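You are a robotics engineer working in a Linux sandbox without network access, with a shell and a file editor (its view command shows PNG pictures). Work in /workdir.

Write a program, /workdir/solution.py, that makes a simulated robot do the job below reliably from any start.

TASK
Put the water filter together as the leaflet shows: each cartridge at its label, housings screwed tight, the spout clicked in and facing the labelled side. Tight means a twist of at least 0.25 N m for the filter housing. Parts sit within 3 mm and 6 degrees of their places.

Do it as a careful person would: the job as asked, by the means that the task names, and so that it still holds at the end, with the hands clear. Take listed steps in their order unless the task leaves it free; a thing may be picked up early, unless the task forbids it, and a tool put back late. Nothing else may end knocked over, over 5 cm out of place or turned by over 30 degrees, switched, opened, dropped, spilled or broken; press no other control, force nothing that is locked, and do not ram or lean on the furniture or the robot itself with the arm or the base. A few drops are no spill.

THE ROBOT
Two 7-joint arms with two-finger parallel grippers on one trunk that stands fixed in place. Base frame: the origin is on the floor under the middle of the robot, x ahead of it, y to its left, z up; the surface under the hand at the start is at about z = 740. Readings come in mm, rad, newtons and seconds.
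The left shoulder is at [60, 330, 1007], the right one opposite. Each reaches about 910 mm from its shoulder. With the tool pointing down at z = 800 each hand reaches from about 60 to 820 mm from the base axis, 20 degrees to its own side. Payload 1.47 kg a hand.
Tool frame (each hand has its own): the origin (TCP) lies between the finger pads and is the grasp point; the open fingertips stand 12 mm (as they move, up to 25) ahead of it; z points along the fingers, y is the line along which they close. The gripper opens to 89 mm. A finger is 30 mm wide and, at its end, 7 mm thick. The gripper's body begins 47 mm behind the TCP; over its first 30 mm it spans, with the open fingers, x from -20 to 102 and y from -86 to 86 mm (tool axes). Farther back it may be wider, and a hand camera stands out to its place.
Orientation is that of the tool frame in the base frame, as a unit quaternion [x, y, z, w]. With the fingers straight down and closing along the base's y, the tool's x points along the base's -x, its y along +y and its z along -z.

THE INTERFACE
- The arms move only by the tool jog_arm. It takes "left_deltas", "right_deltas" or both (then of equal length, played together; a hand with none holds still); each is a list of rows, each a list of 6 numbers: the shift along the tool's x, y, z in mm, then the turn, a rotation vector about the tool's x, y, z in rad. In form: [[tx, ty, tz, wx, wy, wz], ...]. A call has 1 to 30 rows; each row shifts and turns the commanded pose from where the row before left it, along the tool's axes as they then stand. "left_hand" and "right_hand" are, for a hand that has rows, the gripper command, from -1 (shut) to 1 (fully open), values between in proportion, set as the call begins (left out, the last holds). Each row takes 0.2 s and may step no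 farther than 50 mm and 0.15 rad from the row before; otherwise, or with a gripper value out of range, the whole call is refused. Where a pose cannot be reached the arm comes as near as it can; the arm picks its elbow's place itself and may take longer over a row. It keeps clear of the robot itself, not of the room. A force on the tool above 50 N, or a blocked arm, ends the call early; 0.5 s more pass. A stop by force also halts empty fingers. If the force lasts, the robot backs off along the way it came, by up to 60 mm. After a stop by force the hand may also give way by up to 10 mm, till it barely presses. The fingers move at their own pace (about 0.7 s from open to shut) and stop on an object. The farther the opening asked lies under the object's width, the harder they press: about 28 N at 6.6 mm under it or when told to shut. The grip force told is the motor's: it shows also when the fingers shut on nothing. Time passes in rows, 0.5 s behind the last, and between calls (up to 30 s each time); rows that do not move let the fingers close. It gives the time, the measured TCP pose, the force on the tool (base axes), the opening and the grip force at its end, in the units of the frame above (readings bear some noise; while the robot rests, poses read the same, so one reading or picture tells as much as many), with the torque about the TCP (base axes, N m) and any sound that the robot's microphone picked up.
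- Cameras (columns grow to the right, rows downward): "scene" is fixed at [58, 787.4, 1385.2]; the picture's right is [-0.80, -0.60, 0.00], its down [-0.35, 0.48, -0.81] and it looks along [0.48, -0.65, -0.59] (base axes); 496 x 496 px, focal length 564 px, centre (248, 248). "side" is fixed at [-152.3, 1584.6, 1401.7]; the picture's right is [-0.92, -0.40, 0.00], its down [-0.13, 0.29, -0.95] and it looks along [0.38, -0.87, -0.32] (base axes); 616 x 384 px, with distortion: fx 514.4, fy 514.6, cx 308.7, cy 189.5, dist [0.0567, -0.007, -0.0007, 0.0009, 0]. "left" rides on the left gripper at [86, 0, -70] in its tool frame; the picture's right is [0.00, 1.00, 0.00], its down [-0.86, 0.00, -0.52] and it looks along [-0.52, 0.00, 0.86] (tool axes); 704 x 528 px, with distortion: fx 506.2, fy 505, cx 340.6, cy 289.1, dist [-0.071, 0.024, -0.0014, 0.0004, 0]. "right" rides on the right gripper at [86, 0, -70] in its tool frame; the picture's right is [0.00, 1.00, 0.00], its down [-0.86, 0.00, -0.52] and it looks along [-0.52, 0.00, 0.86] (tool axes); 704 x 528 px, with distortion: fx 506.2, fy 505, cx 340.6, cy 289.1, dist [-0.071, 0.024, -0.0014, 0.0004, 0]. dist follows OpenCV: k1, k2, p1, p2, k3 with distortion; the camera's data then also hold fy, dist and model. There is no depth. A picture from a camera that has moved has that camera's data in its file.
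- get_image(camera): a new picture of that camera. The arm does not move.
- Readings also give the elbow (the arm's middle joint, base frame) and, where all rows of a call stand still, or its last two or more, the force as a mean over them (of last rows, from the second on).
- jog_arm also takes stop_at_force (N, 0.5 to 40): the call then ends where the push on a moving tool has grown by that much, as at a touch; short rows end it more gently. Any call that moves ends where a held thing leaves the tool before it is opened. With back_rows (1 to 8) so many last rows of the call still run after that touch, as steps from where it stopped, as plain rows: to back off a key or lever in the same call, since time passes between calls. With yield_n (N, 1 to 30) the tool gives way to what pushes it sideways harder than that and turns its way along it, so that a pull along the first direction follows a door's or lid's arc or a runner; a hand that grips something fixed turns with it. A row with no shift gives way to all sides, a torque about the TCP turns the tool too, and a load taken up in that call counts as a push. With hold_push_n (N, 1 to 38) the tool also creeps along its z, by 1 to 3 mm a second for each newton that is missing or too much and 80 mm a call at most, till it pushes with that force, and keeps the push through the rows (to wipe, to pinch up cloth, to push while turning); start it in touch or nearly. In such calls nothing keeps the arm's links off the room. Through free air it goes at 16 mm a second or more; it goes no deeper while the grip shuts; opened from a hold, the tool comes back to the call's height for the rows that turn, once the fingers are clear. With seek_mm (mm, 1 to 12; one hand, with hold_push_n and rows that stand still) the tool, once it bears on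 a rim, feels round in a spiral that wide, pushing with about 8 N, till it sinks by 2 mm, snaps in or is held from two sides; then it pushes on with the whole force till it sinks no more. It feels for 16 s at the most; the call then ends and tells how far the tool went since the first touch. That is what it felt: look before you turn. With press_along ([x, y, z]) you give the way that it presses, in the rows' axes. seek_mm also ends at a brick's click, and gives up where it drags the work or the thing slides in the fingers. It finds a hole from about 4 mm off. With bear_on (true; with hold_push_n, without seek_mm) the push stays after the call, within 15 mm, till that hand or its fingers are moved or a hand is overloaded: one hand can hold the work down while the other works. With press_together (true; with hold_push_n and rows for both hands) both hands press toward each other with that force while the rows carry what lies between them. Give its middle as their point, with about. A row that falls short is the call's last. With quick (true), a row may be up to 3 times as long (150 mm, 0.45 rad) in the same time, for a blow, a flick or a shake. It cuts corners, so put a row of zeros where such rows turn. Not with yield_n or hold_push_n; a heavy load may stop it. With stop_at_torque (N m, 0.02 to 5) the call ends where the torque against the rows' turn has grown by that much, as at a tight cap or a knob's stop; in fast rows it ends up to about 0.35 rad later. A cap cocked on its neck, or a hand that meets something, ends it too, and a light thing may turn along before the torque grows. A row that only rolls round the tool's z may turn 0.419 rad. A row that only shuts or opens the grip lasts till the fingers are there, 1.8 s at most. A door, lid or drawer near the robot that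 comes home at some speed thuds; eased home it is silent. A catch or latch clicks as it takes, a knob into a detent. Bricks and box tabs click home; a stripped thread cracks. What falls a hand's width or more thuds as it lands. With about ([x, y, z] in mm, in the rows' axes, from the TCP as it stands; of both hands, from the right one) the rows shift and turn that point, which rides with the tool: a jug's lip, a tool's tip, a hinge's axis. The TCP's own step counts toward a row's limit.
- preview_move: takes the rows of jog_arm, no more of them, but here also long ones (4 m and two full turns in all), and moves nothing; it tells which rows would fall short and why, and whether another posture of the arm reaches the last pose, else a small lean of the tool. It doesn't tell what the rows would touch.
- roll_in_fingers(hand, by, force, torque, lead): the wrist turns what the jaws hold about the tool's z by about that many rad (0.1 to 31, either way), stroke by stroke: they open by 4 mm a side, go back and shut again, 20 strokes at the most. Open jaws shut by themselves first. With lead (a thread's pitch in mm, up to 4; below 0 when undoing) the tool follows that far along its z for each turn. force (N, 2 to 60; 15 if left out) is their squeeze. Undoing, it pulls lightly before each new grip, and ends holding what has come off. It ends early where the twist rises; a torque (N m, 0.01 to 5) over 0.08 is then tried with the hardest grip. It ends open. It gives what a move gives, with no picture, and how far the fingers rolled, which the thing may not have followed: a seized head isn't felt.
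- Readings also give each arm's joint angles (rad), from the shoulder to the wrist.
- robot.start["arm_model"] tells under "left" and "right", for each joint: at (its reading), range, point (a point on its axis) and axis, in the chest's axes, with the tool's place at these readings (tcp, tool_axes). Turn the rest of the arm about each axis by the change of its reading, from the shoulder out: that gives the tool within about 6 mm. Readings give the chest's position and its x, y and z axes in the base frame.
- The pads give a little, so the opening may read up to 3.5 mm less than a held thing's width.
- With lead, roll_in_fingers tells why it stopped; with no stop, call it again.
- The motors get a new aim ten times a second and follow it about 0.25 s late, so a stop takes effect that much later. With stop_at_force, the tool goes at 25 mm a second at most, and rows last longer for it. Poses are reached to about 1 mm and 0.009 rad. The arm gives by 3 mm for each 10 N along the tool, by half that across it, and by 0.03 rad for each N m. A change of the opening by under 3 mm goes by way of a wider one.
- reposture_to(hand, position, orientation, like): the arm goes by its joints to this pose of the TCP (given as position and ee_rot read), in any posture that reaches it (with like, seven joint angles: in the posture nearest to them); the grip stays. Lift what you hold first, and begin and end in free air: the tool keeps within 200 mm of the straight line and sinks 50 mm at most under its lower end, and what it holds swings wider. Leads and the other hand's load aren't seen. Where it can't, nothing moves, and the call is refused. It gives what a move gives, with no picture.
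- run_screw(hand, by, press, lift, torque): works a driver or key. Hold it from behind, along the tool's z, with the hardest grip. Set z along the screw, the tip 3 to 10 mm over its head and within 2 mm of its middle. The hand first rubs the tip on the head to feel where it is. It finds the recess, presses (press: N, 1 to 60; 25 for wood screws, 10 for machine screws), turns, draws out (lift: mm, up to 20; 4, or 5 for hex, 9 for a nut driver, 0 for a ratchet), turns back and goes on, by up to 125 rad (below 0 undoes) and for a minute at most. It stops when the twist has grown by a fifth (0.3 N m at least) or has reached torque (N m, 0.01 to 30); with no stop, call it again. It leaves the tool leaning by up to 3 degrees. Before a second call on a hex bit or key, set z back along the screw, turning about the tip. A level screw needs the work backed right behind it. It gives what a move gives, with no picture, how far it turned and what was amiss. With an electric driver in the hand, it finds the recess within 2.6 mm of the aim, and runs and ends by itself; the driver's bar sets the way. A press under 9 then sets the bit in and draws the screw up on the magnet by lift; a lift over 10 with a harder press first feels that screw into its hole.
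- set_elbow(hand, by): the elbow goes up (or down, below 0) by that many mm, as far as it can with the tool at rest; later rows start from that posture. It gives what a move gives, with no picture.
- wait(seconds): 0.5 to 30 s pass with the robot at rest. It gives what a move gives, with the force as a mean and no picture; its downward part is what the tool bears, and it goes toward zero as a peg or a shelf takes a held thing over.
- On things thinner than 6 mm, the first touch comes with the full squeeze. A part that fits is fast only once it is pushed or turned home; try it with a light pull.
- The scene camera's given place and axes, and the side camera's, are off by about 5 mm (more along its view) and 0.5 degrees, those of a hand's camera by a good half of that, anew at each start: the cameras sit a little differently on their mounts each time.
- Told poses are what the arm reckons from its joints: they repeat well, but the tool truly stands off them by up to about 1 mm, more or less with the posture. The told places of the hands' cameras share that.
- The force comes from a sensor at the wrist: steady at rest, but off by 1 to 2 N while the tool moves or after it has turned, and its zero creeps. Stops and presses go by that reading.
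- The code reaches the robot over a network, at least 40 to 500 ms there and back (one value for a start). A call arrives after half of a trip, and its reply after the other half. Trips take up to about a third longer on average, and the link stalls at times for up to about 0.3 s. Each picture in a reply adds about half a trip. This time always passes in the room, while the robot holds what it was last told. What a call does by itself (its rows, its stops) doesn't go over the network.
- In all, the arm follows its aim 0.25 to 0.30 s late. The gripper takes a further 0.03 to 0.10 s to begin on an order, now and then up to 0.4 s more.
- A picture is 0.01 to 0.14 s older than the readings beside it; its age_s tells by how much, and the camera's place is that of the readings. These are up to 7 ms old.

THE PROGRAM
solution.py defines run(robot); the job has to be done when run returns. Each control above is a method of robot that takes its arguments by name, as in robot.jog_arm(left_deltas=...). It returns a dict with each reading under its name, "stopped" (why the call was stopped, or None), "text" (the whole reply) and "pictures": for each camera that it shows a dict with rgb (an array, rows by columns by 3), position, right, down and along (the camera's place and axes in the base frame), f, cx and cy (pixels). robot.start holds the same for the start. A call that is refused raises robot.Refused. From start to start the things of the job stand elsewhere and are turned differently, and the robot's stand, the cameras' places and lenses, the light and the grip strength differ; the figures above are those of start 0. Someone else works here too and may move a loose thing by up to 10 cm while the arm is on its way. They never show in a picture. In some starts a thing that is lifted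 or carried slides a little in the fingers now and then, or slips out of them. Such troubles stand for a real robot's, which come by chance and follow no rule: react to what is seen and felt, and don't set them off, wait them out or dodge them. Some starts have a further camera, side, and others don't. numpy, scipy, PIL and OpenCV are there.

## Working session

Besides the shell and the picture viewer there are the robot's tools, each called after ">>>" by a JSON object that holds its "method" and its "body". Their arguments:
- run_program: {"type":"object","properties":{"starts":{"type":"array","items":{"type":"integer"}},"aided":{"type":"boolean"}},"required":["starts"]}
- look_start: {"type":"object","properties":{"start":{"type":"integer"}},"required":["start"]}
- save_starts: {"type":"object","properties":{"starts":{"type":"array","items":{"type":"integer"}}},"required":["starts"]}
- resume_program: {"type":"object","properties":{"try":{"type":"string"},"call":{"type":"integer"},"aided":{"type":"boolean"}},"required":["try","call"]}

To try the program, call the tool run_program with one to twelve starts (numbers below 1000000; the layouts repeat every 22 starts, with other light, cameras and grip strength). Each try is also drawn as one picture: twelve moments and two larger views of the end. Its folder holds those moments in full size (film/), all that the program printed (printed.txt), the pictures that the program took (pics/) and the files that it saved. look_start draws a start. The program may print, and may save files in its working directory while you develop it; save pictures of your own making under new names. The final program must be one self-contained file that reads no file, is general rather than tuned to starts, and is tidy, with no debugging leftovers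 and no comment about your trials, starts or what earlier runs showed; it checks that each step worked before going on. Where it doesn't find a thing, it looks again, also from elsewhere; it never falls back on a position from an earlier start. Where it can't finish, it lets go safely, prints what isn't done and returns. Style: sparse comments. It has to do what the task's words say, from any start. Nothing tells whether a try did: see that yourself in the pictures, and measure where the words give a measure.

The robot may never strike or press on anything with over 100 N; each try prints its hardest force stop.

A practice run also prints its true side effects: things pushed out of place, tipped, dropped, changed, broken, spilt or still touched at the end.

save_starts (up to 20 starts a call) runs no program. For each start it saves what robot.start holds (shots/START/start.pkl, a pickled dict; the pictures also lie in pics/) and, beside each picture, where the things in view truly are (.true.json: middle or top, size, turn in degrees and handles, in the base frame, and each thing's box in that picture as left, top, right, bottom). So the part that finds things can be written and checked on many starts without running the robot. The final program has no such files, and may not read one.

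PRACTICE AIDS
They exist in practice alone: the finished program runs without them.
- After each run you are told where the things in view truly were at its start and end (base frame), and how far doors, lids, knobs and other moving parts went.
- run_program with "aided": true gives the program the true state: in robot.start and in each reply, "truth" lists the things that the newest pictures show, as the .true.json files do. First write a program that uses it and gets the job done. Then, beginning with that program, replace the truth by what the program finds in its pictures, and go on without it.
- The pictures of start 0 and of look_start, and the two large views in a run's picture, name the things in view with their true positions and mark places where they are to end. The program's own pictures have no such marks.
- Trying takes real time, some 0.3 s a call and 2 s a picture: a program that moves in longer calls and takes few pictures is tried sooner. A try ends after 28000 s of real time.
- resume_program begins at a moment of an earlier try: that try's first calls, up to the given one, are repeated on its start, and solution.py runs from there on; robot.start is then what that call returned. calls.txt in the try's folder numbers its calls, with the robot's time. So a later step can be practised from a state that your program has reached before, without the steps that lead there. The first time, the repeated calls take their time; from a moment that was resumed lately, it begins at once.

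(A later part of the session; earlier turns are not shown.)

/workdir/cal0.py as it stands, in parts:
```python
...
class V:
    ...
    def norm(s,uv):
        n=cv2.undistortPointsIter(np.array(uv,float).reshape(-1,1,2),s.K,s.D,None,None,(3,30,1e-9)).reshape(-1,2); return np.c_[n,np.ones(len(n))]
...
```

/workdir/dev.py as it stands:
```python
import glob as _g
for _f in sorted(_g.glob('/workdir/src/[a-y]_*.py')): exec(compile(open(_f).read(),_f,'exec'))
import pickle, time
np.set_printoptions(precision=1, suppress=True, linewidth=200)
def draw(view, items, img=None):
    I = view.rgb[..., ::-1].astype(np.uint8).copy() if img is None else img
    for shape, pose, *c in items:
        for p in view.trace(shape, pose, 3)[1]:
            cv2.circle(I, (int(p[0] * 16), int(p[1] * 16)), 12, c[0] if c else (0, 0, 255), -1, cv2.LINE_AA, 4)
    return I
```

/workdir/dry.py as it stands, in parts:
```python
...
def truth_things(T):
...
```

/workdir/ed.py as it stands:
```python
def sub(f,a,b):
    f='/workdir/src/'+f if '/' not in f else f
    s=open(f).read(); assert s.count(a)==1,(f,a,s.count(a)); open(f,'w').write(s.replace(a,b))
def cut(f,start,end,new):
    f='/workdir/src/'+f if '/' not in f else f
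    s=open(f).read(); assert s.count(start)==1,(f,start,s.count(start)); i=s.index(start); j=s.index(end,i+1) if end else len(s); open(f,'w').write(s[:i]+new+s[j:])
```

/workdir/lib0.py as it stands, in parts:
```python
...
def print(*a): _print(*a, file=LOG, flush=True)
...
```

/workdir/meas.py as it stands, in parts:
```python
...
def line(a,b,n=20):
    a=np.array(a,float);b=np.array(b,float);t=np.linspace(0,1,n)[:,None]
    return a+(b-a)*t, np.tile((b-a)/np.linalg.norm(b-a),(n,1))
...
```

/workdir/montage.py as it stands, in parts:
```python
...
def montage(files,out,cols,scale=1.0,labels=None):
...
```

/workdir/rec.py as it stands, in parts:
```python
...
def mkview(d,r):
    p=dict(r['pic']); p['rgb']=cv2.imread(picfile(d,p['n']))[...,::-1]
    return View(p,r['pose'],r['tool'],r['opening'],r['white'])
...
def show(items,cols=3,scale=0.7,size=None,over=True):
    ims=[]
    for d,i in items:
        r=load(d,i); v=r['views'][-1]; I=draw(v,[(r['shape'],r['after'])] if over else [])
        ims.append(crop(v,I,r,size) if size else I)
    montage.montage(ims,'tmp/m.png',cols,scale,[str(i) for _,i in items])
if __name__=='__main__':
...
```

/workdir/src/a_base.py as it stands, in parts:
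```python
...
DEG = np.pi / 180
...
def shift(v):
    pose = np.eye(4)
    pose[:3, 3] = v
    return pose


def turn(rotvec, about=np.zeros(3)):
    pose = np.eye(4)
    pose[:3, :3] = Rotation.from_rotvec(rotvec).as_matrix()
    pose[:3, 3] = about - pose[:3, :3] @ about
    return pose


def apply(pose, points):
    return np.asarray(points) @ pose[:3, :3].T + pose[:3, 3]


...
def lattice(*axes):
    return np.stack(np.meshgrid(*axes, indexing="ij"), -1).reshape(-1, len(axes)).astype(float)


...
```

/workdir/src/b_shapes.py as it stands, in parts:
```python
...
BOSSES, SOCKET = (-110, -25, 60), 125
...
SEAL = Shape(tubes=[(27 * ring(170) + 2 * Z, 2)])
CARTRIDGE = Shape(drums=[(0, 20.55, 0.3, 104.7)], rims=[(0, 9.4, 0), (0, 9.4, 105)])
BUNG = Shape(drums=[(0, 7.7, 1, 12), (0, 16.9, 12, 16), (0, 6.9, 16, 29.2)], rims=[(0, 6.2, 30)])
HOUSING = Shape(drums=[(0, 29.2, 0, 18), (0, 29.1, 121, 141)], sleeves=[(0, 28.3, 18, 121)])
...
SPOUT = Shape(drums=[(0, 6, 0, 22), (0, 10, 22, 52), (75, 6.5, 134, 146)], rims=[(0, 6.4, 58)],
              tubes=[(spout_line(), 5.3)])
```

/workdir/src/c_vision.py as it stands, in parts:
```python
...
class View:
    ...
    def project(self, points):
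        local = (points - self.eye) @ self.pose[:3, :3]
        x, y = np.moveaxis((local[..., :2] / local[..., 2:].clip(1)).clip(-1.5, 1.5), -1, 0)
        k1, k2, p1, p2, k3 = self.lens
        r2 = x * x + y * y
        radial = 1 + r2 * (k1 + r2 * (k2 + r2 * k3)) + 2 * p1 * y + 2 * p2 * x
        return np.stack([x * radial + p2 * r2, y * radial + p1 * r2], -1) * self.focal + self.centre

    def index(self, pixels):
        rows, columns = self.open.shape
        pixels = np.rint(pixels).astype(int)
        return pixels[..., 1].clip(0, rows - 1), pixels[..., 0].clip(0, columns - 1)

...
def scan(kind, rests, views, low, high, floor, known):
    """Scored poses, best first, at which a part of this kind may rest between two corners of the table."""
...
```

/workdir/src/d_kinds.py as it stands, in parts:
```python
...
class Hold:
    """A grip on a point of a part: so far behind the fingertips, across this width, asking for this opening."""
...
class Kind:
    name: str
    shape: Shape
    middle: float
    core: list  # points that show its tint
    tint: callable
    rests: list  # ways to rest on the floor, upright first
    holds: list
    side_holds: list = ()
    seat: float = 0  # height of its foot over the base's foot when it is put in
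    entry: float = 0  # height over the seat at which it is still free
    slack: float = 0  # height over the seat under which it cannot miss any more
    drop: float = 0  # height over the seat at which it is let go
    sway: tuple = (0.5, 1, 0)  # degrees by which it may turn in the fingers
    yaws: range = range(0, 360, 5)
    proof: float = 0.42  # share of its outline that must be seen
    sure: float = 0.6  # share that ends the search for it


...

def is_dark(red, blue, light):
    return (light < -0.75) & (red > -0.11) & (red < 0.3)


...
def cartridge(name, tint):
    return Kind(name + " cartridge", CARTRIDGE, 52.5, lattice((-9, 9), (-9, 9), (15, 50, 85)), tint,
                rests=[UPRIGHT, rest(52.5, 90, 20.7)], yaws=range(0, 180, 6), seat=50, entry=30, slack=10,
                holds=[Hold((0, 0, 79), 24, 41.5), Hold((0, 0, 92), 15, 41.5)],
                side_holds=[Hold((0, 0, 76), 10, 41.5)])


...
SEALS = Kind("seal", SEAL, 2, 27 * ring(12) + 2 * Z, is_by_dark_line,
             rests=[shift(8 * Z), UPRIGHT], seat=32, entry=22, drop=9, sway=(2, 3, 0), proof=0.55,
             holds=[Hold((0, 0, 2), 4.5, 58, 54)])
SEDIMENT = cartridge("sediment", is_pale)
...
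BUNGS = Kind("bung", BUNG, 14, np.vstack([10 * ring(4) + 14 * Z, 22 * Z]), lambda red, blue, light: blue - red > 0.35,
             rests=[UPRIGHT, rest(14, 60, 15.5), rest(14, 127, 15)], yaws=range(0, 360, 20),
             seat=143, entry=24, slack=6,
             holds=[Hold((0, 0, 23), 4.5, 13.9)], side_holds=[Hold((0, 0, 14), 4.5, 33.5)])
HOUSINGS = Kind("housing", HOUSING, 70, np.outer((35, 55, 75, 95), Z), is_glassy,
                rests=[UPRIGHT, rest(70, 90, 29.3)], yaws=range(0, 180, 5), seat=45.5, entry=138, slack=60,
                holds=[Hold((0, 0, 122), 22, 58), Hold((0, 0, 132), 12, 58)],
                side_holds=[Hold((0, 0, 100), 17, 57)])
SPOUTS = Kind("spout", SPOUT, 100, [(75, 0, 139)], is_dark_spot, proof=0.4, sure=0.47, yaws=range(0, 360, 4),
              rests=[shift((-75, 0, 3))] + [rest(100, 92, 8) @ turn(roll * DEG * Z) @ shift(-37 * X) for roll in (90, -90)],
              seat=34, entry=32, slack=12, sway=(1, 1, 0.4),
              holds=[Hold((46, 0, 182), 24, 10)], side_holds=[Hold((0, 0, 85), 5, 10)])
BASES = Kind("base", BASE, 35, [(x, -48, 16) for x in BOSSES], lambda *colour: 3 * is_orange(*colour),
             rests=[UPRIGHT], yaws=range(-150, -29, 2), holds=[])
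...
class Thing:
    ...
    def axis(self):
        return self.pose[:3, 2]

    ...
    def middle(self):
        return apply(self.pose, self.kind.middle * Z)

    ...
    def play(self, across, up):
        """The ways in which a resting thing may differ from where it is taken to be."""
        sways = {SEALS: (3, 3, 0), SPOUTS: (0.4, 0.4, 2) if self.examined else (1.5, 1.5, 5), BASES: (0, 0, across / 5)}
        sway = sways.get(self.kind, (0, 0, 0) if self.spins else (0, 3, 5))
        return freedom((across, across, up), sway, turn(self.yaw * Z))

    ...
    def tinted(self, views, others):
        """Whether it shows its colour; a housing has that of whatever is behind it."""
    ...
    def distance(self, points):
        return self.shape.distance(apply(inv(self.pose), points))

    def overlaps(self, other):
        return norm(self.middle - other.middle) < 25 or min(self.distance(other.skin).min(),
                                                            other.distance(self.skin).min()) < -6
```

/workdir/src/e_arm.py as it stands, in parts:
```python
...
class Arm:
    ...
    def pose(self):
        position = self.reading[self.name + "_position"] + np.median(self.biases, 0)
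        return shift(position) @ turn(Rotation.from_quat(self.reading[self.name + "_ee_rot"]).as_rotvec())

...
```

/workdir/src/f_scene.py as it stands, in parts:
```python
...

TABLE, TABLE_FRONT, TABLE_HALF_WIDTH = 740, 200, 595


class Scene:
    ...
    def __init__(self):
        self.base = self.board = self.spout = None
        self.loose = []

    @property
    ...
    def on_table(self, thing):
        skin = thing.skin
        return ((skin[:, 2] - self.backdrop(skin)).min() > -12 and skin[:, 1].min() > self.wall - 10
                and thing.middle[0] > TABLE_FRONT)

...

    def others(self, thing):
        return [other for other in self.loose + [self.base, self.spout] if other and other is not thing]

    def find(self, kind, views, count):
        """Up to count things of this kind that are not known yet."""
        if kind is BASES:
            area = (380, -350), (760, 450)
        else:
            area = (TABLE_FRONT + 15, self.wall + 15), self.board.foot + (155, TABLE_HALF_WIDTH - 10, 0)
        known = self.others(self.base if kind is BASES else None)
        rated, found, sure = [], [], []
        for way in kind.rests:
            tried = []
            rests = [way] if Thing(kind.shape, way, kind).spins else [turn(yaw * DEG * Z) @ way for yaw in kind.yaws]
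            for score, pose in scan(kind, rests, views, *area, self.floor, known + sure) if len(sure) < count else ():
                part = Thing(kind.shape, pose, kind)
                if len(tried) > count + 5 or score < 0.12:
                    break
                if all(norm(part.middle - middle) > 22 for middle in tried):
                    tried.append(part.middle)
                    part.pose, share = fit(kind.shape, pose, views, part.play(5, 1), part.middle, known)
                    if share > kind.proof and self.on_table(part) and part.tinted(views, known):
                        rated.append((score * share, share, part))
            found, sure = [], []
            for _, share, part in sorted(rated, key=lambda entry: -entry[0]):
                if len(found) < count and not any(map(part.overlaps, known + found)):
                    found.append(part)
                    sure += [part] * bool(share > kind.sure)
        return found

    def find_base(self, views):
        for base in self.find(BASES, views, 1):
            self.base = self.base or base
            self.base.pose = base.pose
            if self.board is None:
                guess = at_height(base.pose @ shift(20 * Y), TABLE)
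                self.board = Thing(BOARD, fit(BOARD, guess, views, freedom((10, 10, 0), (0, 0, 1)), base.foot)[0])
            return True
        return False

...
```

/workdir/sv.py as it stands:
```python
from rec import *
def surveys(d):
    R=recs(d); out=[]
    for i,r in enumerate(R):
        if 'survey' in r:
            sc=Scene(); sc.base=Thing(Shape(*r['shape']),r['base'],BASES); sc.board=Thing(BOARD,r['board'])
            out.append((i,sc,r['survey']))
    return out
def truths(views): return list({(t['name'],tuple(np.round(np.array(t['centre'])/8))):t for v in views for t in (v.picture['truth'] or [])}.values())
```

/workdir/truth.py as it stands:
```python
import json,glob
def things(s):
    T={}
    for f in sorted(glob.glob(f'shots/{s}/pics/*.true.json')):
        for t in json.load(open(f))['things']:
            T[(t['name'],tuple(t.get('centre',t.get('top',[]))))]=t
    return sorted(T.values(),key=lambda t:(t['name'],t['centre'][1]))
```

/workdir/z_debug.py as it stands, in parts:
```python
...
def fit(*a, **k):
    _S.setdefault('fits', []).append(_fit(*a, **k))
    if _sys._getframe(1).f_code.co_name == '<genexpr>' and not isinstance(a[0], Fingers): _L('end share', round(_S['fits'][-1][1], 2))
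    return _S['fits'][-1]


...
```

```bash
cd /workdir && for r in 67 78 79; do echo == $r; grep -E "DROP|find .* [0-3]/[1-3]|SETBACK" runs/023_start$r/log.txt | grep -v practice | tail -n +9 | cut -c1-170; done
```

```text
== 67
[103 209s]   DROP sediment cartridge 1/14 [341.9 367.7 879.5] by 66.0
[105 212s]   SETBACK the sediment cartridge has slipped out of the fingers ['set_down:1495', 'travel:1302', 'check_grip:1453']
[131 254s]  find sediment cartridge 0/1 38s
[156 332s]  find sediment cartridge 1/1 68s [211.9 311.9 760.8]~ err [ 8.9 -4.1 -0.2] tilt 90 yaw 168.0;
[313 639s]   DROP housing 8/15 [ 597.8  -77.6 1071.7] by 66.0
[315 642s]   SETBACK the housing has slipped out of the fingers ['set_down:1495', 'travel:1302', 'check_grip:1453']
[341 680s]  find housing 1/1 57s [ 570.9 -186.4  777.8]~ err [-1.5  4.6 -0.2] tilt 90 yaw 10.0;
[491 1204s]   DROP housing 19/21 [ 536.7 -211.8  936. ] by 66.0
[493 1207s]   SETBACK the housing has slipped out of the fingers ['set_down:1495', 'travel:1302', 'check_grip:1453']
[519 1244s]  find housing 1/1 3s [ 539.3 -209.6  818.2] err [-0.7  0.4  0.2] tilt 0;
[577 1445s]   DROP spout 6/10 [ 607.  -126.1 1078.2] by 67.0
[579 1448s]   SETBACK the spout has slipped out of the fingers ['set_down:1495', 'travel:1302', 'check_grip:1453']
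[605 1491s]  find spout 1/1 15s [548.2 661.8 843. ] err [-22.1 711.1  74.4] tilt 64 yaw -120.0;
[615 1530s]   SETBACK a spout is no longer where it was seen ['examine:1444']
[643 1577s]  find spout 1/1 41s [548.9 660.8 842.9] err [-15.6 709.8  73.9] tilt 64 yaw -120.0;
[654 1625s]   SETBACK a spout is no longer where it was seen ['examine:1444']
[686 1679s]  find spout 1/1 18s [550.2 665.5 843.1] err [-18.7 714.6  73.6] tilt 64 yaw -120.0;
[697 1724s]   SETBACK a spout is no longer where it was seen ['examine:1444']
== 78
[43 105s]   DROP seal 4/7 [644.  170.3 891.4] by 65.0
[45 107s]   SETBACK the seal has slipped out of the fingers ['set_down:1495', 'travel:1302', 'check_grip:1453']
[71 148s]  find seal 1/1 2s [673.6 176.  758.2] err [-3.4 -3.   3.2] tilt 171 yaw -82.0;
[104 222s]   DROP seal 3/13 [690.3  70.1 832.6] by 65.0
[106 225s]   SETBACK the seal has slipped out of the fingers ['set_down:1495', 'travel:1302', 'check_grip:1453']
[132 267s]  find seal 1/1 2s [689.1  67.2 757.9] err [-3.9 -1.8  3.9] tilt 9;
[143 306s]   SETBACK the seal is not properly in the fingers ['pick:1472']
[226 471s]   DROP sediment cartridge 3/10 [365.1 168.2 950.7] by 65.0
[228 474s]   SETBACK the sediment cartridge has slipped out of the fingers ['set_down:1495', 'travel:1302', 'check_grip:1453']
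[254 514s]  find sediment cartridge 1/1 32s [322.6 259.7 760.1]~ err [-0.4 -0.3 -0.9] tilt 90 yaw -155.0;
[349 706s]   DROP bung 6/9 [633.5 237.  959.3] by 65.0
[351 709s]   SETBACK the bung has slipped out of the fingers ['set_down:1495', 'travel:1302', 'check_grip:1453']
[377 749s]  find bung 1/1 3s [690.  304.5 762.4]~ err [ 0.6 -1.  -1.2] tilt 50 yaw 73.0;
[410 819s]   DROP bung 11/15 [586.7 209.6 995.1] by 65.0
[412 822s]   SETBACK the bung has slipped out of the fingers ['set_down:1495', 'travel:1302', 'check_grip:1453']
[438 859s]  find bung 1/1 2s [581.  338.7 762.5]~ err [-1.5 -2.   0. ] tilt 50 yaw 138.0;
[545 1055s]   DROP bung 3/10 [512.9 430.7 822.6] by 65.0
[547 1059s]   SETBACK the bung has slipped out of the fingers ['set_down:1495', 'travel:1302', 'check_grip:1453']
[574 1104s]  find bung 1/1 2s [490.9 461.7 761.3] err [-0.1 -2.3 -0.7] tilt 0;
[607 1178s]   DROP housing 11/15 [ 601.    43.  1073.5] by 65.0
[609 1181s]   SETBACK the left arm did not get where it was sent (stopped in row 4 (left hand): the held thing left the tool; the commanded pose is now the measured one) 
[640 1233s]  find housing 1/2 55s [ 367.3 -109.6  770.7]~ err [-1.7 -0.3  0.8] tilt 90 yaw -96.0;
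[662 1302s]  find housing 0/1 66s
[681 1379s]   SETBACK the right arm did not get where it was sent (stopped in row 1 (right hand): the arm was blocked (forearm on something outside); the commanded pose i
[708 1417s]  find housing 0/1 32s
[732 1492s]  find housing 0/1 69s
[799 1731s]   DROP housing 20/21 [ 592.6   81.  1075.3] by 65.0
[801 1734s]   SETBACK the housing has slipped out of the fingers ['set_down:1495', 'travel:1302', 'check_grip:1453']
[827 1773s]  find housing 0/2 44s
[849 1839s]  find housing 0/2 74s
[849 1839s]  SETBACK no housing is in sight ['perform:1598', 'bring:1575']
[875 1910s]  find housing 0/2 58s
[897 1982s]  find housing 0/2 113s
[897 1982s]  SETBACK no housing is in sight ['perform:1598', 'bring:1575']
[924 2055s]  find housing 0/2 57s
[946 2126s]  find housing 0/2 140s
[946 2126s]  SETBACK no housing is in sight ['perform:1598', 'bring:1575']
== 79
[123 258s]   DROP carbon cartridge 9/22 [532.9 297.8 961.7] by 16.0
[125 261s]   SETBACK the carbon cartridge has slipped out of the fingers ['set_down:1495', 'travel:1302', 'check_grip:1453']
[151 301s]  find bung 1/1 2s [288.4 229.3 755.4]~ err [-0.8 -1.   0.9] tilt 50 yaw -53.0;
[151 301s]  find carbon cartridge 1/1 5s [469.3 341.8 767.1]~ err [ 0.3 -0.2 -0.9] tilt 91 yaw 58.0;
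[346 684s]   DROP housing 18/20 [ 589.1   65.1 1074.6] by 14.0
[348 687s]   SETBACK the housing has slipped out of the fingers ['set_down:1495', 'travel:1302', 'check_grip:1453']
[374 728s]  find housing 0/1 50s
[396 800s]  find housing 0/1 92s
[441 1013s]   DROP housing 6/22 [ 616.8 -213.6 1104.5] by 16.0
[443 1016s]   SETBACK the housing has slipped out of the fingers ['set_down:1495', 'travel:1302', 'check_grip:1453']
[469 1062s]  find housing 1/2 55s [ 619.6 -210.1  817.9] err [-0.4  0.9 -0.1] tilt 0;
[491 1135s]  find housing 0/1 91s
[522 1230s]  SETBACK the housing at place 2 is not seen in place ['perform:1602']
[548 1268s]  find housing 0/2 32s
[570 1335s]  find housing 0/2 65s
[577 1379s]  SETBACK no housing is in sight ['perform:1598', 'bring:1575']
[603 1418s]  find housing 0/2 35s
[628 1495s]  find housing 0/2 79s
[635 1543s]  SETBACK no housing is in sight ['perform:1598', 'bring:1575']
```

```bash
cd /workdir && cat > askew.py <<'EOF'
from sv import *
CASES=[('023_start66',1,SEALS),('023_start68',1,SEALS),('023_start71',1,SEALS),('023_start73',1,SEALS),('023_start76',1,SEALS),('023_start78',1,SEALS),('023_start78',2,SEALS),
 ('022_start64',2,SPOUTS),('023_start67',5,SPOUTS),('023_start78',8,HOUSINGS),('023_start78',12,HOUSINGS),('023_start79',2,BUNGS),('023_start79',6,HOUSINGS)]
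def named(T,kind): return [t for t in T if kind.name.split()[0] in t['name'] and (kind is not HOUSINGS or 'seal' not in t['name'])]
if __name__=='__main__':
    for d,k,kind in CASES:
        S=surveys(d); i,sc,V=S[k]; T=truths([types.SimpleNamespace(picture=v['pic']) for v in V]) if (types:=__import__('types')) else 0
        print(d,k,len(S),len(V),V[0]['pic']['n'],[(t['centre'],t.get('tilt',0),t['yaw']) for t in named(T,kind)])
EOF
./py askew.py
```

```text
023_start66 1 7 10 51 [([607.0, 228.0, 795.0], 25, -113.0), ([718.0, 115.0, 758.0], 0, -90.0), ([718.0, 15.0, 758.0], 0, -90.0)]
023_start68 1 4 10 52 [([700.0, 125.0, 756.0], 12, -103.0), ([718.0, 15.0, 758.0], 0, -90.0), ([718.0, -85.0, 758.0], 0, -90.0)]
023_start71 1 7 10 72 [([593.0, 176.0, 783.0], 0, -118.0), ([628.0, 80.0, 792.0], 33, -146.0), ([718.0, -35.0, 758.0], 0, -90.0)]
023_start73 1 8 10 49 [([718.0, 65.0, 758.0], 0, -90.0), ([718.0, -35.0, 758.0], 0, -90.0), ([594.0, 78.0, 795.0], 25, -89.0)]
023_start76 1 7 10 95 [([593.0, 126.0, 783.0], 0, -21.0), ([606.0, -39.0, 795.0], 27, 167.0), ([593.0, 40.0, 783.0], 0, -90.0)]
023_start78 1 18 10 52 [([677.0, 179.0, 755.0], 171, -82.0), ([718.0, 65.0, 758.0], 0, -90.0), ([718.0, -35.0, 758.0], 0, -90.0)]
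023_start78 2 18 10 113 [([593.0, 175.0, 783.0], 180, -132.0), ([693.0, 69.0, 754.0], 9, -108.0), ([718.0, -35.0, 758.0], 0, -90.0)]
022_start64 2 5 10 403 [([595.0, -100.0, 762.0], 77, -113.0)]
023_start67 5 8 10 586 [([566.0, -85.0, 770.0], 64, -120.0)]
023_start78 8 18 10 621 [([367.0, -109.0, 770.0], 90, -96.0), ([527.0, -214.0, 820.0], 0, 90.0), ([485.0, -30.0, 790.0], 110, -105.0)]
023_start78 12 18 10 808 [([593.0, 175.0, 857.0], 0, -12.0), ([593.0, 90.0, 866.0], 0, -145.0), ([485.0, -26.0, 790.0], 110, -107.0)]
023_start79 2 10 10 355 [([593.0, 125.0, 907.0], 0, 55.0), ([565.0, -15.0, 796.0], 50, 99.0), ([594.0, -45.0, 907.0], 0, -169.0)]
023_start79 6 10 10 529 [([593.0, 125.0, 857.0], 0, 91.0), ([72.0, -48.0, 769.0], 90, -163.0), ([603.0, 36.0, 868.0], 6, 133.0)]
```

```bash
cd /workdir && cat > tmp/a.py <<'EOF'
from askew import *
P={0:(607,228,795),1:(700,125,756),2:(628,80,792),3:(594,78,795),8:(566,-85,770),9:(485,-30,790),11:(565,-15,796),12:(603,36,868)}
ims=[]
for c,p in P.items():
    d,k,kind=CASES[c]; i,sc,V=surveys(d)[k]; vs=[mkview(d,v) for v in V]; p=np.array(p,float)
    size=110 if kind in (SEALS,BUNGS) else 300
    ok=[v for v in vs if all(v.open[v.index(v.project(p)+o)] for o in lattice((-1,0,1),(-1,0,1))*size/4)]
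    ok.sort(key=lambda v:norm(v.eye-p)); print(c,len(ok))
    for v in (ok*3)[:3]:
        q=v.project(p).astype(int); x,y=np.clip(q[0]-size//2,0,704-size),np.clip(q[1]-size//2,0,528-size)
        ims.append(cv2.resize(np.ascontiguousarray(v.rgb[y:y+size,x:x+size,::-1]),(250,250),interpolation=cv2.INTER_CUBIC))
montage.montage(ims,'tmp/m.png',6)
EOF
./py tmp/a.py
```

```text
0 3
1 3
2 4
3 3
8 3
9 3
11 4
12 2
```

View /workdir/tmp/m.png

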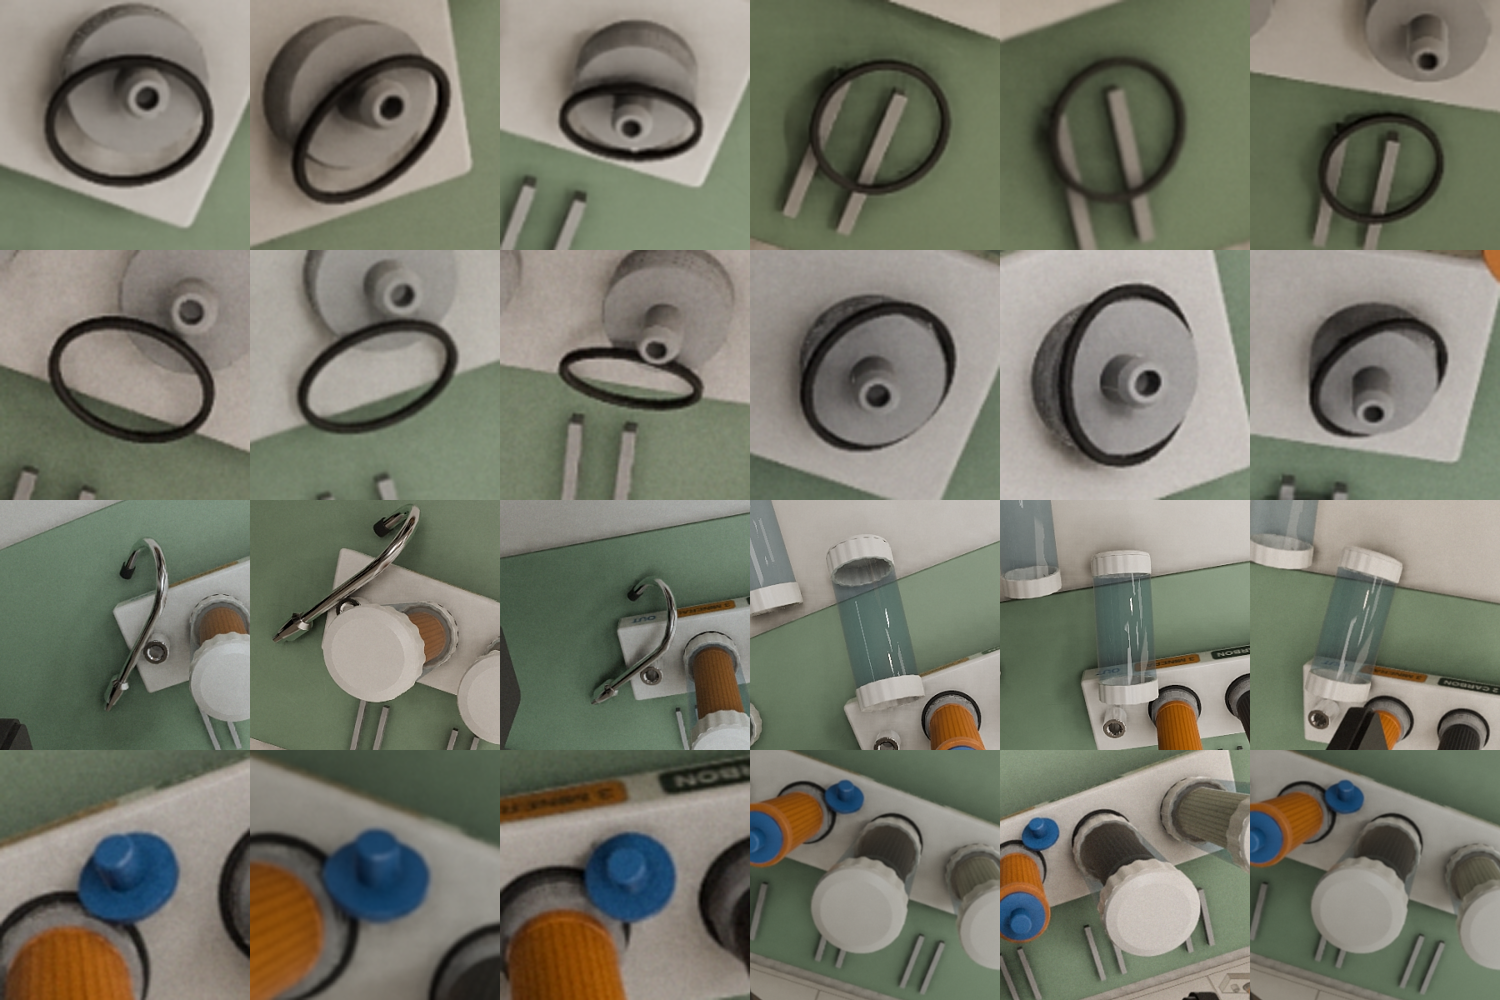

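```bash
cd /workdir && cp -r src tmp/src_1130 && ./lg 023_start68 60 82 190 | grep -v "survey [a-z]* ok"; ./lg 023_start73 60 260 190 | grep -E "find|SETB|part seal|near seal|pick"; cat ed.py; cat dry.py
```

```text
71 find seal 1/1 2s [698.7 125.9 757.4] err [-1.3 0.9 1.4] tilt 12 yaw -103.0;
71 cpu survey 26
71 perform seal at place 1
71 pick seal left cost 0.6 take [698.7 125.9 774.1] 180/0 give [592.5 128.8 807.1] 165/-2
75 fit#18 part seal NO 38/50 mv [6.8 -5.4 0.4] tilt 4.1 err [5.5 -4.5 1.8] tilt 12 yaw -103.0
75 SETBACK a seal is no longer where it was seen ['pick:1460','part:1413']
75 free_hands 
76 l [698.6,126.4,810.0] op 88.0 F [-0.1,-0.2,0.1] M [3 -3 0.] 
78 r [340.6,-388.0,1089.1] op 88.8 F [0.7,0.4,0.3] M [-8 8 6.] 
79 survey 
68 find seal 0/1 2s
93 find seal 0/1 4s
93 pick seal left cost 2.0 take [716.2 66.6 774.3] 180/-8 give [595.7 77.9 808.2] 30/-9
100 fit#33 part seal ok 95/95 mv [-0.1 -1.5 -0.2] tilt 0.2 err [0.4 0.1 -0.5] 
103 fit#34 part seal ok 98/98 mv [-0.2 -0.1 -0.2] tilt 0.1 err [0.2 0 -0.7] 
117 SETBACK the seal at place 1 is not seen in place ['perform:1602']
143 find seal 0/1 2s
165 find seal 0/1 2s
169 pick seal left cost 4.6 take [597.1 80.1 808.7] 57/-16 give [594.6 74.2 808.] 147/5
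172 fit#87 part seal ok 78/84 mv [-0.3 0.5 -0.1] tilt 21.1 yaw -178.6 err [0.2 -0.2 -1.4] tilt 22 yaw -100.0
175 fit#88 part seal ok 87/87 mv [-0 -0.3 -0.] tilt 21.3 yaw -178.5 err [0.2 -0.6 -1.4] tilt 22 yaw -100.0
189 pick seal right cost 1.4 take [715.7 -34 775.] 195/-8 give [593 -12 806.9] 255/-9
193 fit#95 part seal ok 98/98 mv [0.3 -1.4 0.3] tilt 0.4 err [0.2 0.2 0.7] 
196 fit#96 part seal ok 99/99 mv [0.2 0 -0.1] tilt 0.1 err [0.4 0.2 0.7] 
210 SETBACK no seal is in sight ['perform:1598','bring:1575']
236 find seal 1/1 2s [683.5 53 757.6] err [-0.5 1 2.6] tilt 10;
236 pick seal left cost 0.8 take [683.5 53 774.3] 180/0 give [593.5 -91.8 807.9] 60/-4
240 fit#115 part seal NO 47/48 mv [1.3 -1.1 -0.2] tilt 3.4 err [0.7 -0.2 2.4] tilt 10
240 SETBACK a seal is no longer where it was seen ['pick:1460','part:1413']
def sub(f,a,b):
    f='/workdir/src/'+f if '/' not in f else f
    s=open(f).read(); assert s.count(a)==1,(f,a,s.count(a)); open(f,'w').write(s.replace(a,b))
def cut(f,start,end,new):
    f='/workdir/src/'+f if '/' not in f else f
    s=open(f).read(); assert s.count(start)==1,(f,start,s.count(start)); i=s.index(start); j=s.index(end,i+1) if end else len(s); open(f,'w').write(s[:i]+new+s[j:])
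"""planner dry run: kinematic robot, perfect vision"""
import dev,sys
from dev import *
from truth import things
def truth_things(T):
    out=[]
    for t in T:
        c=np.array(t['centre'],float); n=t['name']
        kind={'housing seal':SEALS,'sediment cartridge':SEDIMENT,'carbon cartridge':CARBON,'mineral cartridge':MINERAL,'cartridge bung':BUNGS,'filter housing':HOUSINGS,'filter spout':SPOUTS}.get(n)
        if not kind: continue
        if kind is SPOUTS: pose=shift((c[0],c[1],751.5))@turn((t['yaw']-90)*DEG*Z)@shift(-36*X)
        else:
            tilt=t.get('tilt',0); tilt=tilt if tilt>10 else 0
            pose=shift(c)@turn((t['yaw']+(90 if kind is not BUNGS else 0))*DEG*Z)@turn(tilt*DEG*Y)@shift(-{SEALS:2,BUNGS:15,HOUSINGS:72}.get(kind,52.5)*Z)
            if not tilt: pose[:3,:3]=np.eye(3)
            else: pose[2,3]+=0.7
        out.append(Thing(kind.shape,pose,kind))
    return out
class Fake:
    class Refused(Exception): pass
    def __init__(s,n):
        s.start=pickle.load(open(f'shots/{n}/start.pkl','rb')); s.r=dict(s.start); s.wallmin=999; s.rep=0; s.t=0
    def put(s,h,q):
        a=s.arms[h]; T,_,e=a.chain(q)
        s.r=dict(s.r); s.r[h+'_joint angles']=q; s.r[h+'_position']=T[:3,3]; s.r[h+'_ee_rot']=Rotation.from_matrix(T[:3,:3]).as_quat(); s.r['stopped']=None; s.r['text']=''
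        rg=np.array(s.start['arm_model'][h]['range'])
        if ((q<rg[:,0])|(q>rg[:,1])).any(): s.notes.add(f'LIMIT{h[0]}{np.argmax((q<rg[:,0])|(q>rg[:,1]))+1}')
        if q[5]<0.2: s.notes.add('FLIP')
        s.wallmin=min(s.wallmin,e[1]-a.scene.wall)
    def jog_arm(s,**k):
        h='left' if 'left_deltas' in k else 'right'; a=s.arms[h]; q=np.array(s.r[h+'_joint angles']); g=a.aim
        for row in k[h+'_deltas']:
            assert norm(row[:3])<=50 and (norm(row[3:])<=0.15 or norm(row[:5])==0),row
            g=g@shift(row[:3])@turn(row[3:]); q=a.follow(a.follow(q,g),g); s.put(h,q); s.t+=0.2
            if norm((a.chain(q)[0]-g)[:3,3])>5: s.notes.add('SHORT')
        s.t+=0.7
        if h+'_hand' in k: s.r[h+'_opening']=(k[h+'_hand']+1)*OPEN/2
        return s.r
    def reposture_to(s,hand,like,**k): s.put(hand,np.array(like)); s.rep+=1; return s.r
    def preview_move(s,**k): return dict(text='ok')
    def roll_in_fingers(s,**k): return dict(s.r,stopped='torque asked for')
def ang(T):
    yaw=heading(T[:3,1])-np.pi/2; L=inv(turn(yaw*Z))@T
    return f'{round(yaw/DEG)%360}/{round(np.arctan2(L[0,2],-L[2,2])/DEG)}'
if __name__=='__main__':
  for n in map(int,sys.argv[1:]):
    r=Fake(n%22); job=Job(r); r.arms={a.name:a for a in job.arms}; r.notes=set(); sc=job.scene
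    T=[t for k in (n%22,n%22+22) if k<40 for t in things(k)]; T=list({(t['name'],tuple(np.round(np.array(t['centre'])/8))):t for t in T}.values())
    by=[t for t in T if t['name']=='filter base'][0]['centre'][1]
    sc.base=Thing(BASE,shift((593,by,748))@turn(-np.pi/2*Z),BASES); sc.board=Thing(BOARD,shift((613,by,740))@turn(-np.pi/2*Z))
    sc.loose=[]
    for t in truth_things(T):
        if all(norm(t.middle-o.middle)>10 for o in sc.loose): sc.loose.append(t)
    rng=np.random.default_rng(n)
    for t in sc.loose if n>=22 else ():
        if t.kind not in (SEALS,SPOUTS) and rng.random()<0.5:
            was=t.pose; t.pose=shift(np.r_[rng.uniform(-70,70,2),0])@was; t.pose=shift((sc.floor(t.middle[None])-sc.floor(was[None,:3,3]))*Z)@t.pose
            if min(o.distance(t.skin).min() for o in sc.others(t))<20 or t.middle[0]>740 or (t.middle[0]>660 and abs(t.middle[1]-by)<170): t.pose=was
    Arm.look=lambda s:None; Arm.calibrate=lambda s,v:v; sc.refit=job.sight_part=lambda *a,**k:True
    job.sight_load=lambda v:None; job.in_place=lambda step,*a,**k:job.record(step,step.kind.seat) or True; job.check_grip=lambda:None
    def tell(part):
        for b in (90,180,270): job.view_of(part.middle,part.yaw+b*DEG)
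        part.examined=True
    job.examine=tell; job.click=lambda f:True
    op=job.pick; out=[]
    def pick(plan):
        out.append(f"{plan.part.kind.name[:3]}{'' if plan.part.upright else '~'}:{plan.arm.name[0]}{plan.cost:.0f}"+(f"({ang(plan.take)}>{ang(plan.give)})" if plan.cost>5 or not plan.part.upright else '')); op(plan)
    job.pick=pick
    t0=time.time(); nl=len(sc.loose)
    try:
        [a.unwind() for a in job.arms]; job.look_around(VIEWPOINTS[0])
        for step in job.steps:
            job.perform(step)
            if r.notes: out.append('!'+','.join(r.notes)); r.notes=set()
        job.free_hands()
    except Setback as e: out.append('FAIL '+str(e))
    print(n,by,nl,*out,'| wall',round(r.wallmin),'rep',r.rep,'cpu',round(time.time()-t0),flush=True)
```

```bash
cd /workdir && cat > tmp/a.py <<'EOF'
from askew import *
d,k,kind=CASES[7]; i,sc,V=surveys(d)[k]; vs=[mkview(d,v) for v in V]
print(sc.board.pose.round(3))
def ortho(v,xs,ys,z):
    P=apply(shift((613,115,740))@turn(-np.pi/2*Z),lattice(xs,ys,[z])).reshape(len(xs),len(ys),3).transpose(1,0,2)
    I=cv2.remap(np.ascontiguousarray(v.rgb[...,::-1]),v.project(P).astype(np.float32),None,cv2.INTER_CUBIC)
    for j,x in enumerate(xs):
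        if x%20==0: cv2.line(I,(j,0),(j,8),(0,0,255)); cv2.putText(I,str(int(x)),(j-10,20),0,0.35,(0,0,255))
    for j,y in enumerate(ys):
        if y%20==0: cv2.line(I,(0,j),(8,j),(0,0,255)); cv2.putText(I,str(int(y)),(10,j+4),0,0.35,(0,0,255))
    I[np.ix_(ys%20==0,xs%20==0)]=(0,0,255)
    return I
d2='023_start76'; i,sc2,V2=surveys(d2)[1]; v2=[mkview(d2,v) for v in V2]
for v in v2: v.eye=v.eye+(0,100,0)
xs=np.arange(-140,400,0.4).round(1); ys=np.arange(50,160,0.4).round(1)
montage.montage([ortho(v2[1],xs,ys,16),ortho(v2[6],xs,ys,16),ortho(vs[7],xs,ys,34),ortho(vs[8],xs,ys,34)],'tmp/m.png',1)
EOF
./py tmp/a.py
```

```text
[[  0.    1.    0.  610.7]
 [ -1.    0.    0.  117. ]
 [  0.    0.    1.  740. ]
 [  0.    0.    0.    1. ]]
```

View /workdir/tmp/m.png

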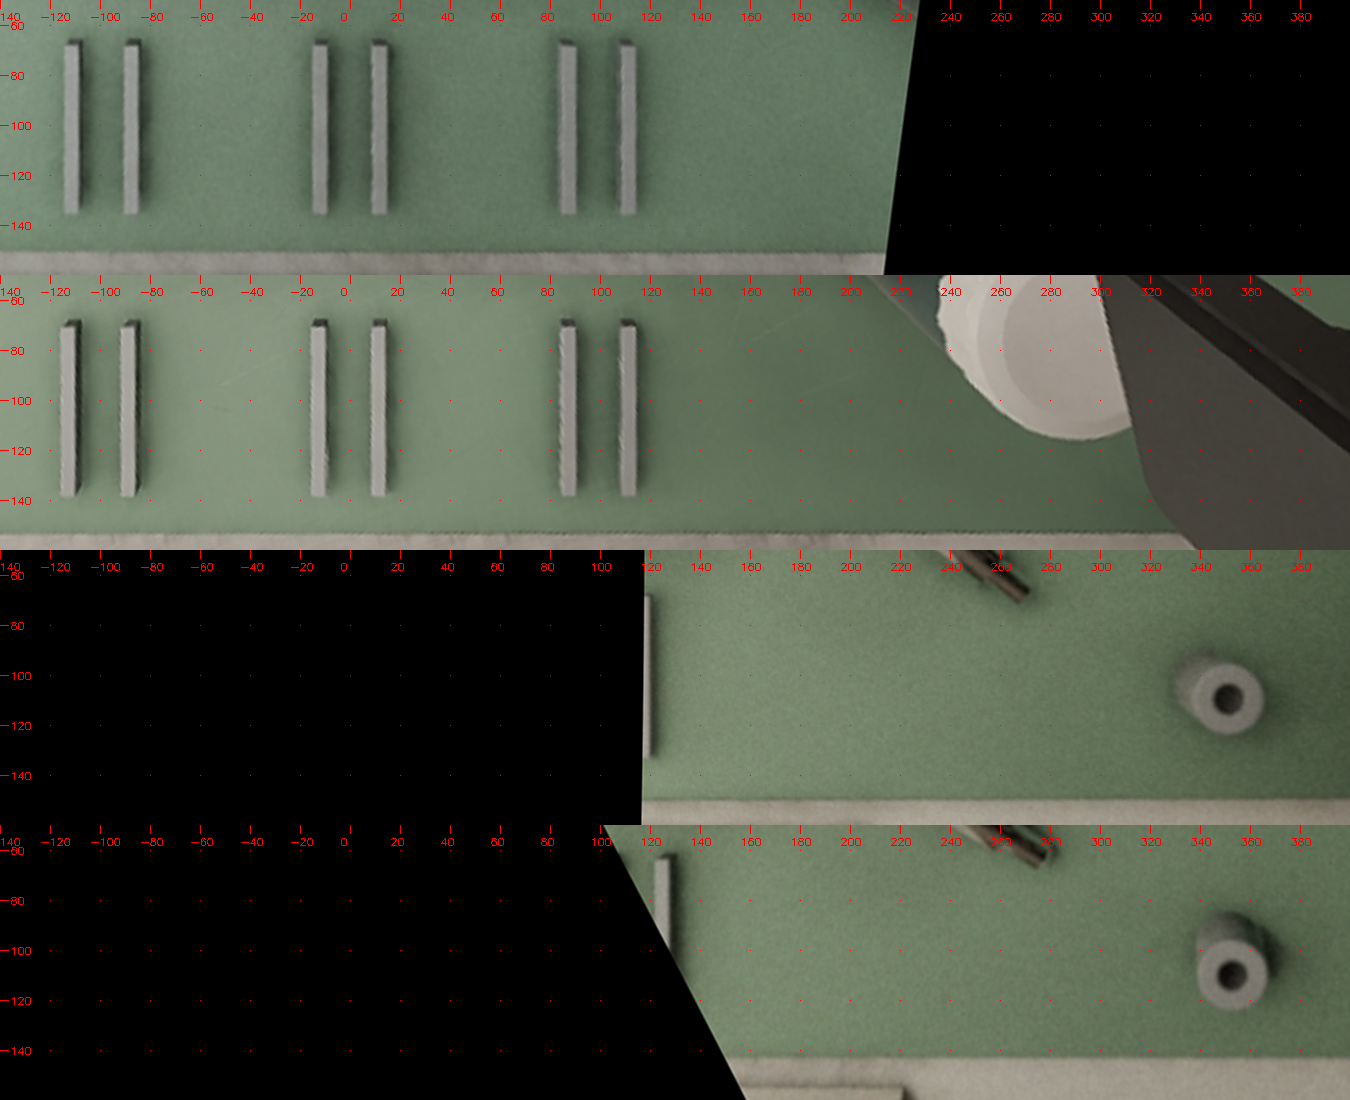

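```bash
cd /workdir && cat > tmp/ed1.py <<'EOF'
from ed import *
sub('d_kinds.py','''    side_holds: list = ()
''','''    side_holds: list = ()
    slants: list = ()  # ways to rest against something
    levels: tuple = (0, 32)  # heights over the floor at which it may do so
''')
sub('d_kinds.py','''def is_dark(red''','''def slanted(shape, tilts, rolls=(0,)):
    ways = [turn(tilt * DEG * Y) @ turn(roll * DEG * Z) @ shift(-shape.skin.mean(0)) for tilt, roll in product(tilts, rolls)]
    return [shift(-apply(way, shape.skin)[:, 2].min() * Z) @ way for way in ways]


def is_dark(red''')
sub('d_kinds.py','''                side_holds=[Hold((0, 0, 76), 10, 41.5)])''','''                side_holds=[Hold((0, 0, 76), 10, 41.5)], slants=slanted(CARTRIDGE, range(18, 91, 8)))''')
sub('d_kinds.py','''             holds=[Hold((0, 0, 2), 4.5, 58, 54)])''','''             holds=[Hold((0, 0, 2), 4.5, 58, 54)], slants=slanted(SEAL, range(0, 73, 9)), levels=(0, 32, 39, 50))''')
sub('d_kinds.py','''             seat=143, entry=24, slack=6,
''','''             seat=143, entry=24, slack=6, slants=slanted(BUNG, (0, 25, 52, 90, 128, 155)),
''')
sub('d_kinds.py','''side_holds=[Hold((0, 0, 100), 17, 57)])''','''side_holds=[Hold((0, 0, 100), 17, 57)], slants=slanted(HOUSING, range(18, 91, 6)))''')
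sub('d_kinds.py','''              seat=34, entry=32, slack=12, sway=(1, 1, 0.4),
''','''              slants=slanted(SPOUT, range(52, 117, 8), [*range(30, 151, 20), *range(210, 331, 20)]), levels=(0,),
              seat=34, entry=32, slack=12, sway=(1, 1, 0.4),
''')
cut('f_scene.py','    def find(self, kind, views, count):','    def find_base','''    def searches(self, kind, thorough):
        """Ways of resting, each with where to look for it and the things that leave no room for it."""
        if kind is BASES:
            yield kind.rests, (380, -350), (760, 450), self.loose
            return
        for way in kind.rests:
            yield [way], (TABLE_FRONT + 15, self.wall + 15), self.board.foot + (155, TABLE_HALF_WIDTH - 10, 0), self.others()
        for level in kind.levels if thorough else ():
            margin, skin = 10 if level else 60 + kind.middle, self.base.skin
            yield shift(level * Z) @ kind.slants, skin.min(0) - margin, skin.max(0) + margin, self.loose + self.placed

    def find(self, kind, views, count, thorough=False):
        """Up to count things of this kind that are not known yet."""
        known = self.others(self.base if kind is BASES else None)
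        rated, found, sure = [], [], []
        for ways, low, high, taken in self.searches(kind, thorough):
            if len(sure) >= count:
                break
            tried = []
            rests = [turn(yaw * DEG * Z) @ way for way in ways
                     for yaw in ([0] if Thing(kind.shape, way, kind).spins else kind.yaws)]
            for score, pose in scan(kind, rests, views, low, high, self.floor, taken + sure):
                part = Thing(kind.shape, pose, kind)
                if len(tried) > count + 5 or score < 0.12:
                    break
                if all(norm(part.middle - middle) > 22 for middle in tried):
                    tried.append(part.middle)
                    part.pose, share = fit(kind.shape, pose, views, part.play(5, min(len(ways), 3)), part.middle, known)
                    if DBG: print('   ', len(ways), round(score, 2), round(share, 2), part.middle, round(np.degrees(np.arccos(part.axis[2]))), self.on_table(part), part.tinted(views, known), any(map(part.overlaps, known)), round(time.process_time()))
                    if share > kind.proof and self.on_table(part) and part.tinted(views, known):
                        rated.append((score * share, share, part))
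            found, sure = [], []
            for _, share, part in sorted(rated, key=lambda entry: -entry[0]):
                if len(found) < count and not any(map(part.overlaps, known + found)):
                    found.append(part)
                    sure += [part] * bool(share > kind.sure)
        return found

''')
sub('f_scene.py','def others(self, thing):','def others(self, thing=None):')
sub('f_scene.py','        self.loose = []\n','        self.loose, self.placed = [], []\n')
sub('f_scene.py','TABLE, TABLE_FRONT,','DBG = 0\nTABLE, TABLE_FRONT,')
sub('d_kinds.py','yaws=range(0, 180, 6)','yaws=range(0, 360, 6)')
sub('d_kinds.py','yaws=range(0, 180, 5), ','')
cut('d_kinds.py','    def overlaps(self, other):',None,'''    def overlaps(self, other):
        if other.kind is not BASES and norm(self.middle - other.middle) < 25:
            return True
        return min(self.distance(other.skin).min(), other.distance(self.skin).min()) < -6


''')
EOF
./py tmp/ed1.py; cat > asktest.py <<'EOF'
from askew import *
import sys
from dry import truth_things
def scene_for(d,k,kind):
    i,sc,V=surveys(d)[k]; vs=[mkview(d,v) for v in V]; T=truths(vs); TT=truth_things(T)
    T=[t for t in T if t['name'] in ('housing seal','sediment cartridge','carbon cartridge','mineral cartridge','cartridge bung','filter housing','filter spout')]
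    want=[]
    for t,th in zip(T,TT):
        onboss=min(norm((th.middle-apply(sc.base.pose,(x,0,0)))[:2]) for x in BOSSES)<6 and t.get('tilt',0)%180<3
        if onboss: sc.placed.append(th)
        elif th.kind is kind and (t.get('tilt',0) not in (0,90) or th.middle[2]>790 and kind in (BUNGS,SEALS)): want.append(t)
        else: sc.loose.append(th)
    return sc,vs,want
if __name__=='__main__':
  dev.DBG=len(sys.argv)<4
  for c in map(int,sys.argv[1:]):
    d,k,kind=CASES[c]; sc,vs,want=scene_for(d,k,kind); t0=time.process_time()
    f=sc.find(kind,vs,len(want),True)
    print(c,[(t['centre'],t.get('tilt')) for t in want],'->',[(apply(p.pose,(36,0,100.5)) if kind is SPOUTS else p.middle,round(np.degrees(np.arccos(p.axis[2])))) for p in f],f'{time.process_time()-t0:.0f}s',flush=True)
EOF
(./py asktest.py 0 1 ; ./py asktest.py 2 3;  ./py asktest.py 11 9) > tmp/o1.txt 2>&1 & ./py asktest.py 7 > tmp/o2.txt 2>&1; wait; cat tmp/o1.txt tmp/o2.txt | awk '!/^    / || $3>0.3'
```

```text
Still running in the background as job /tmp/bash_jobs.1000/740bf03b10d9 (pid 7763).
```

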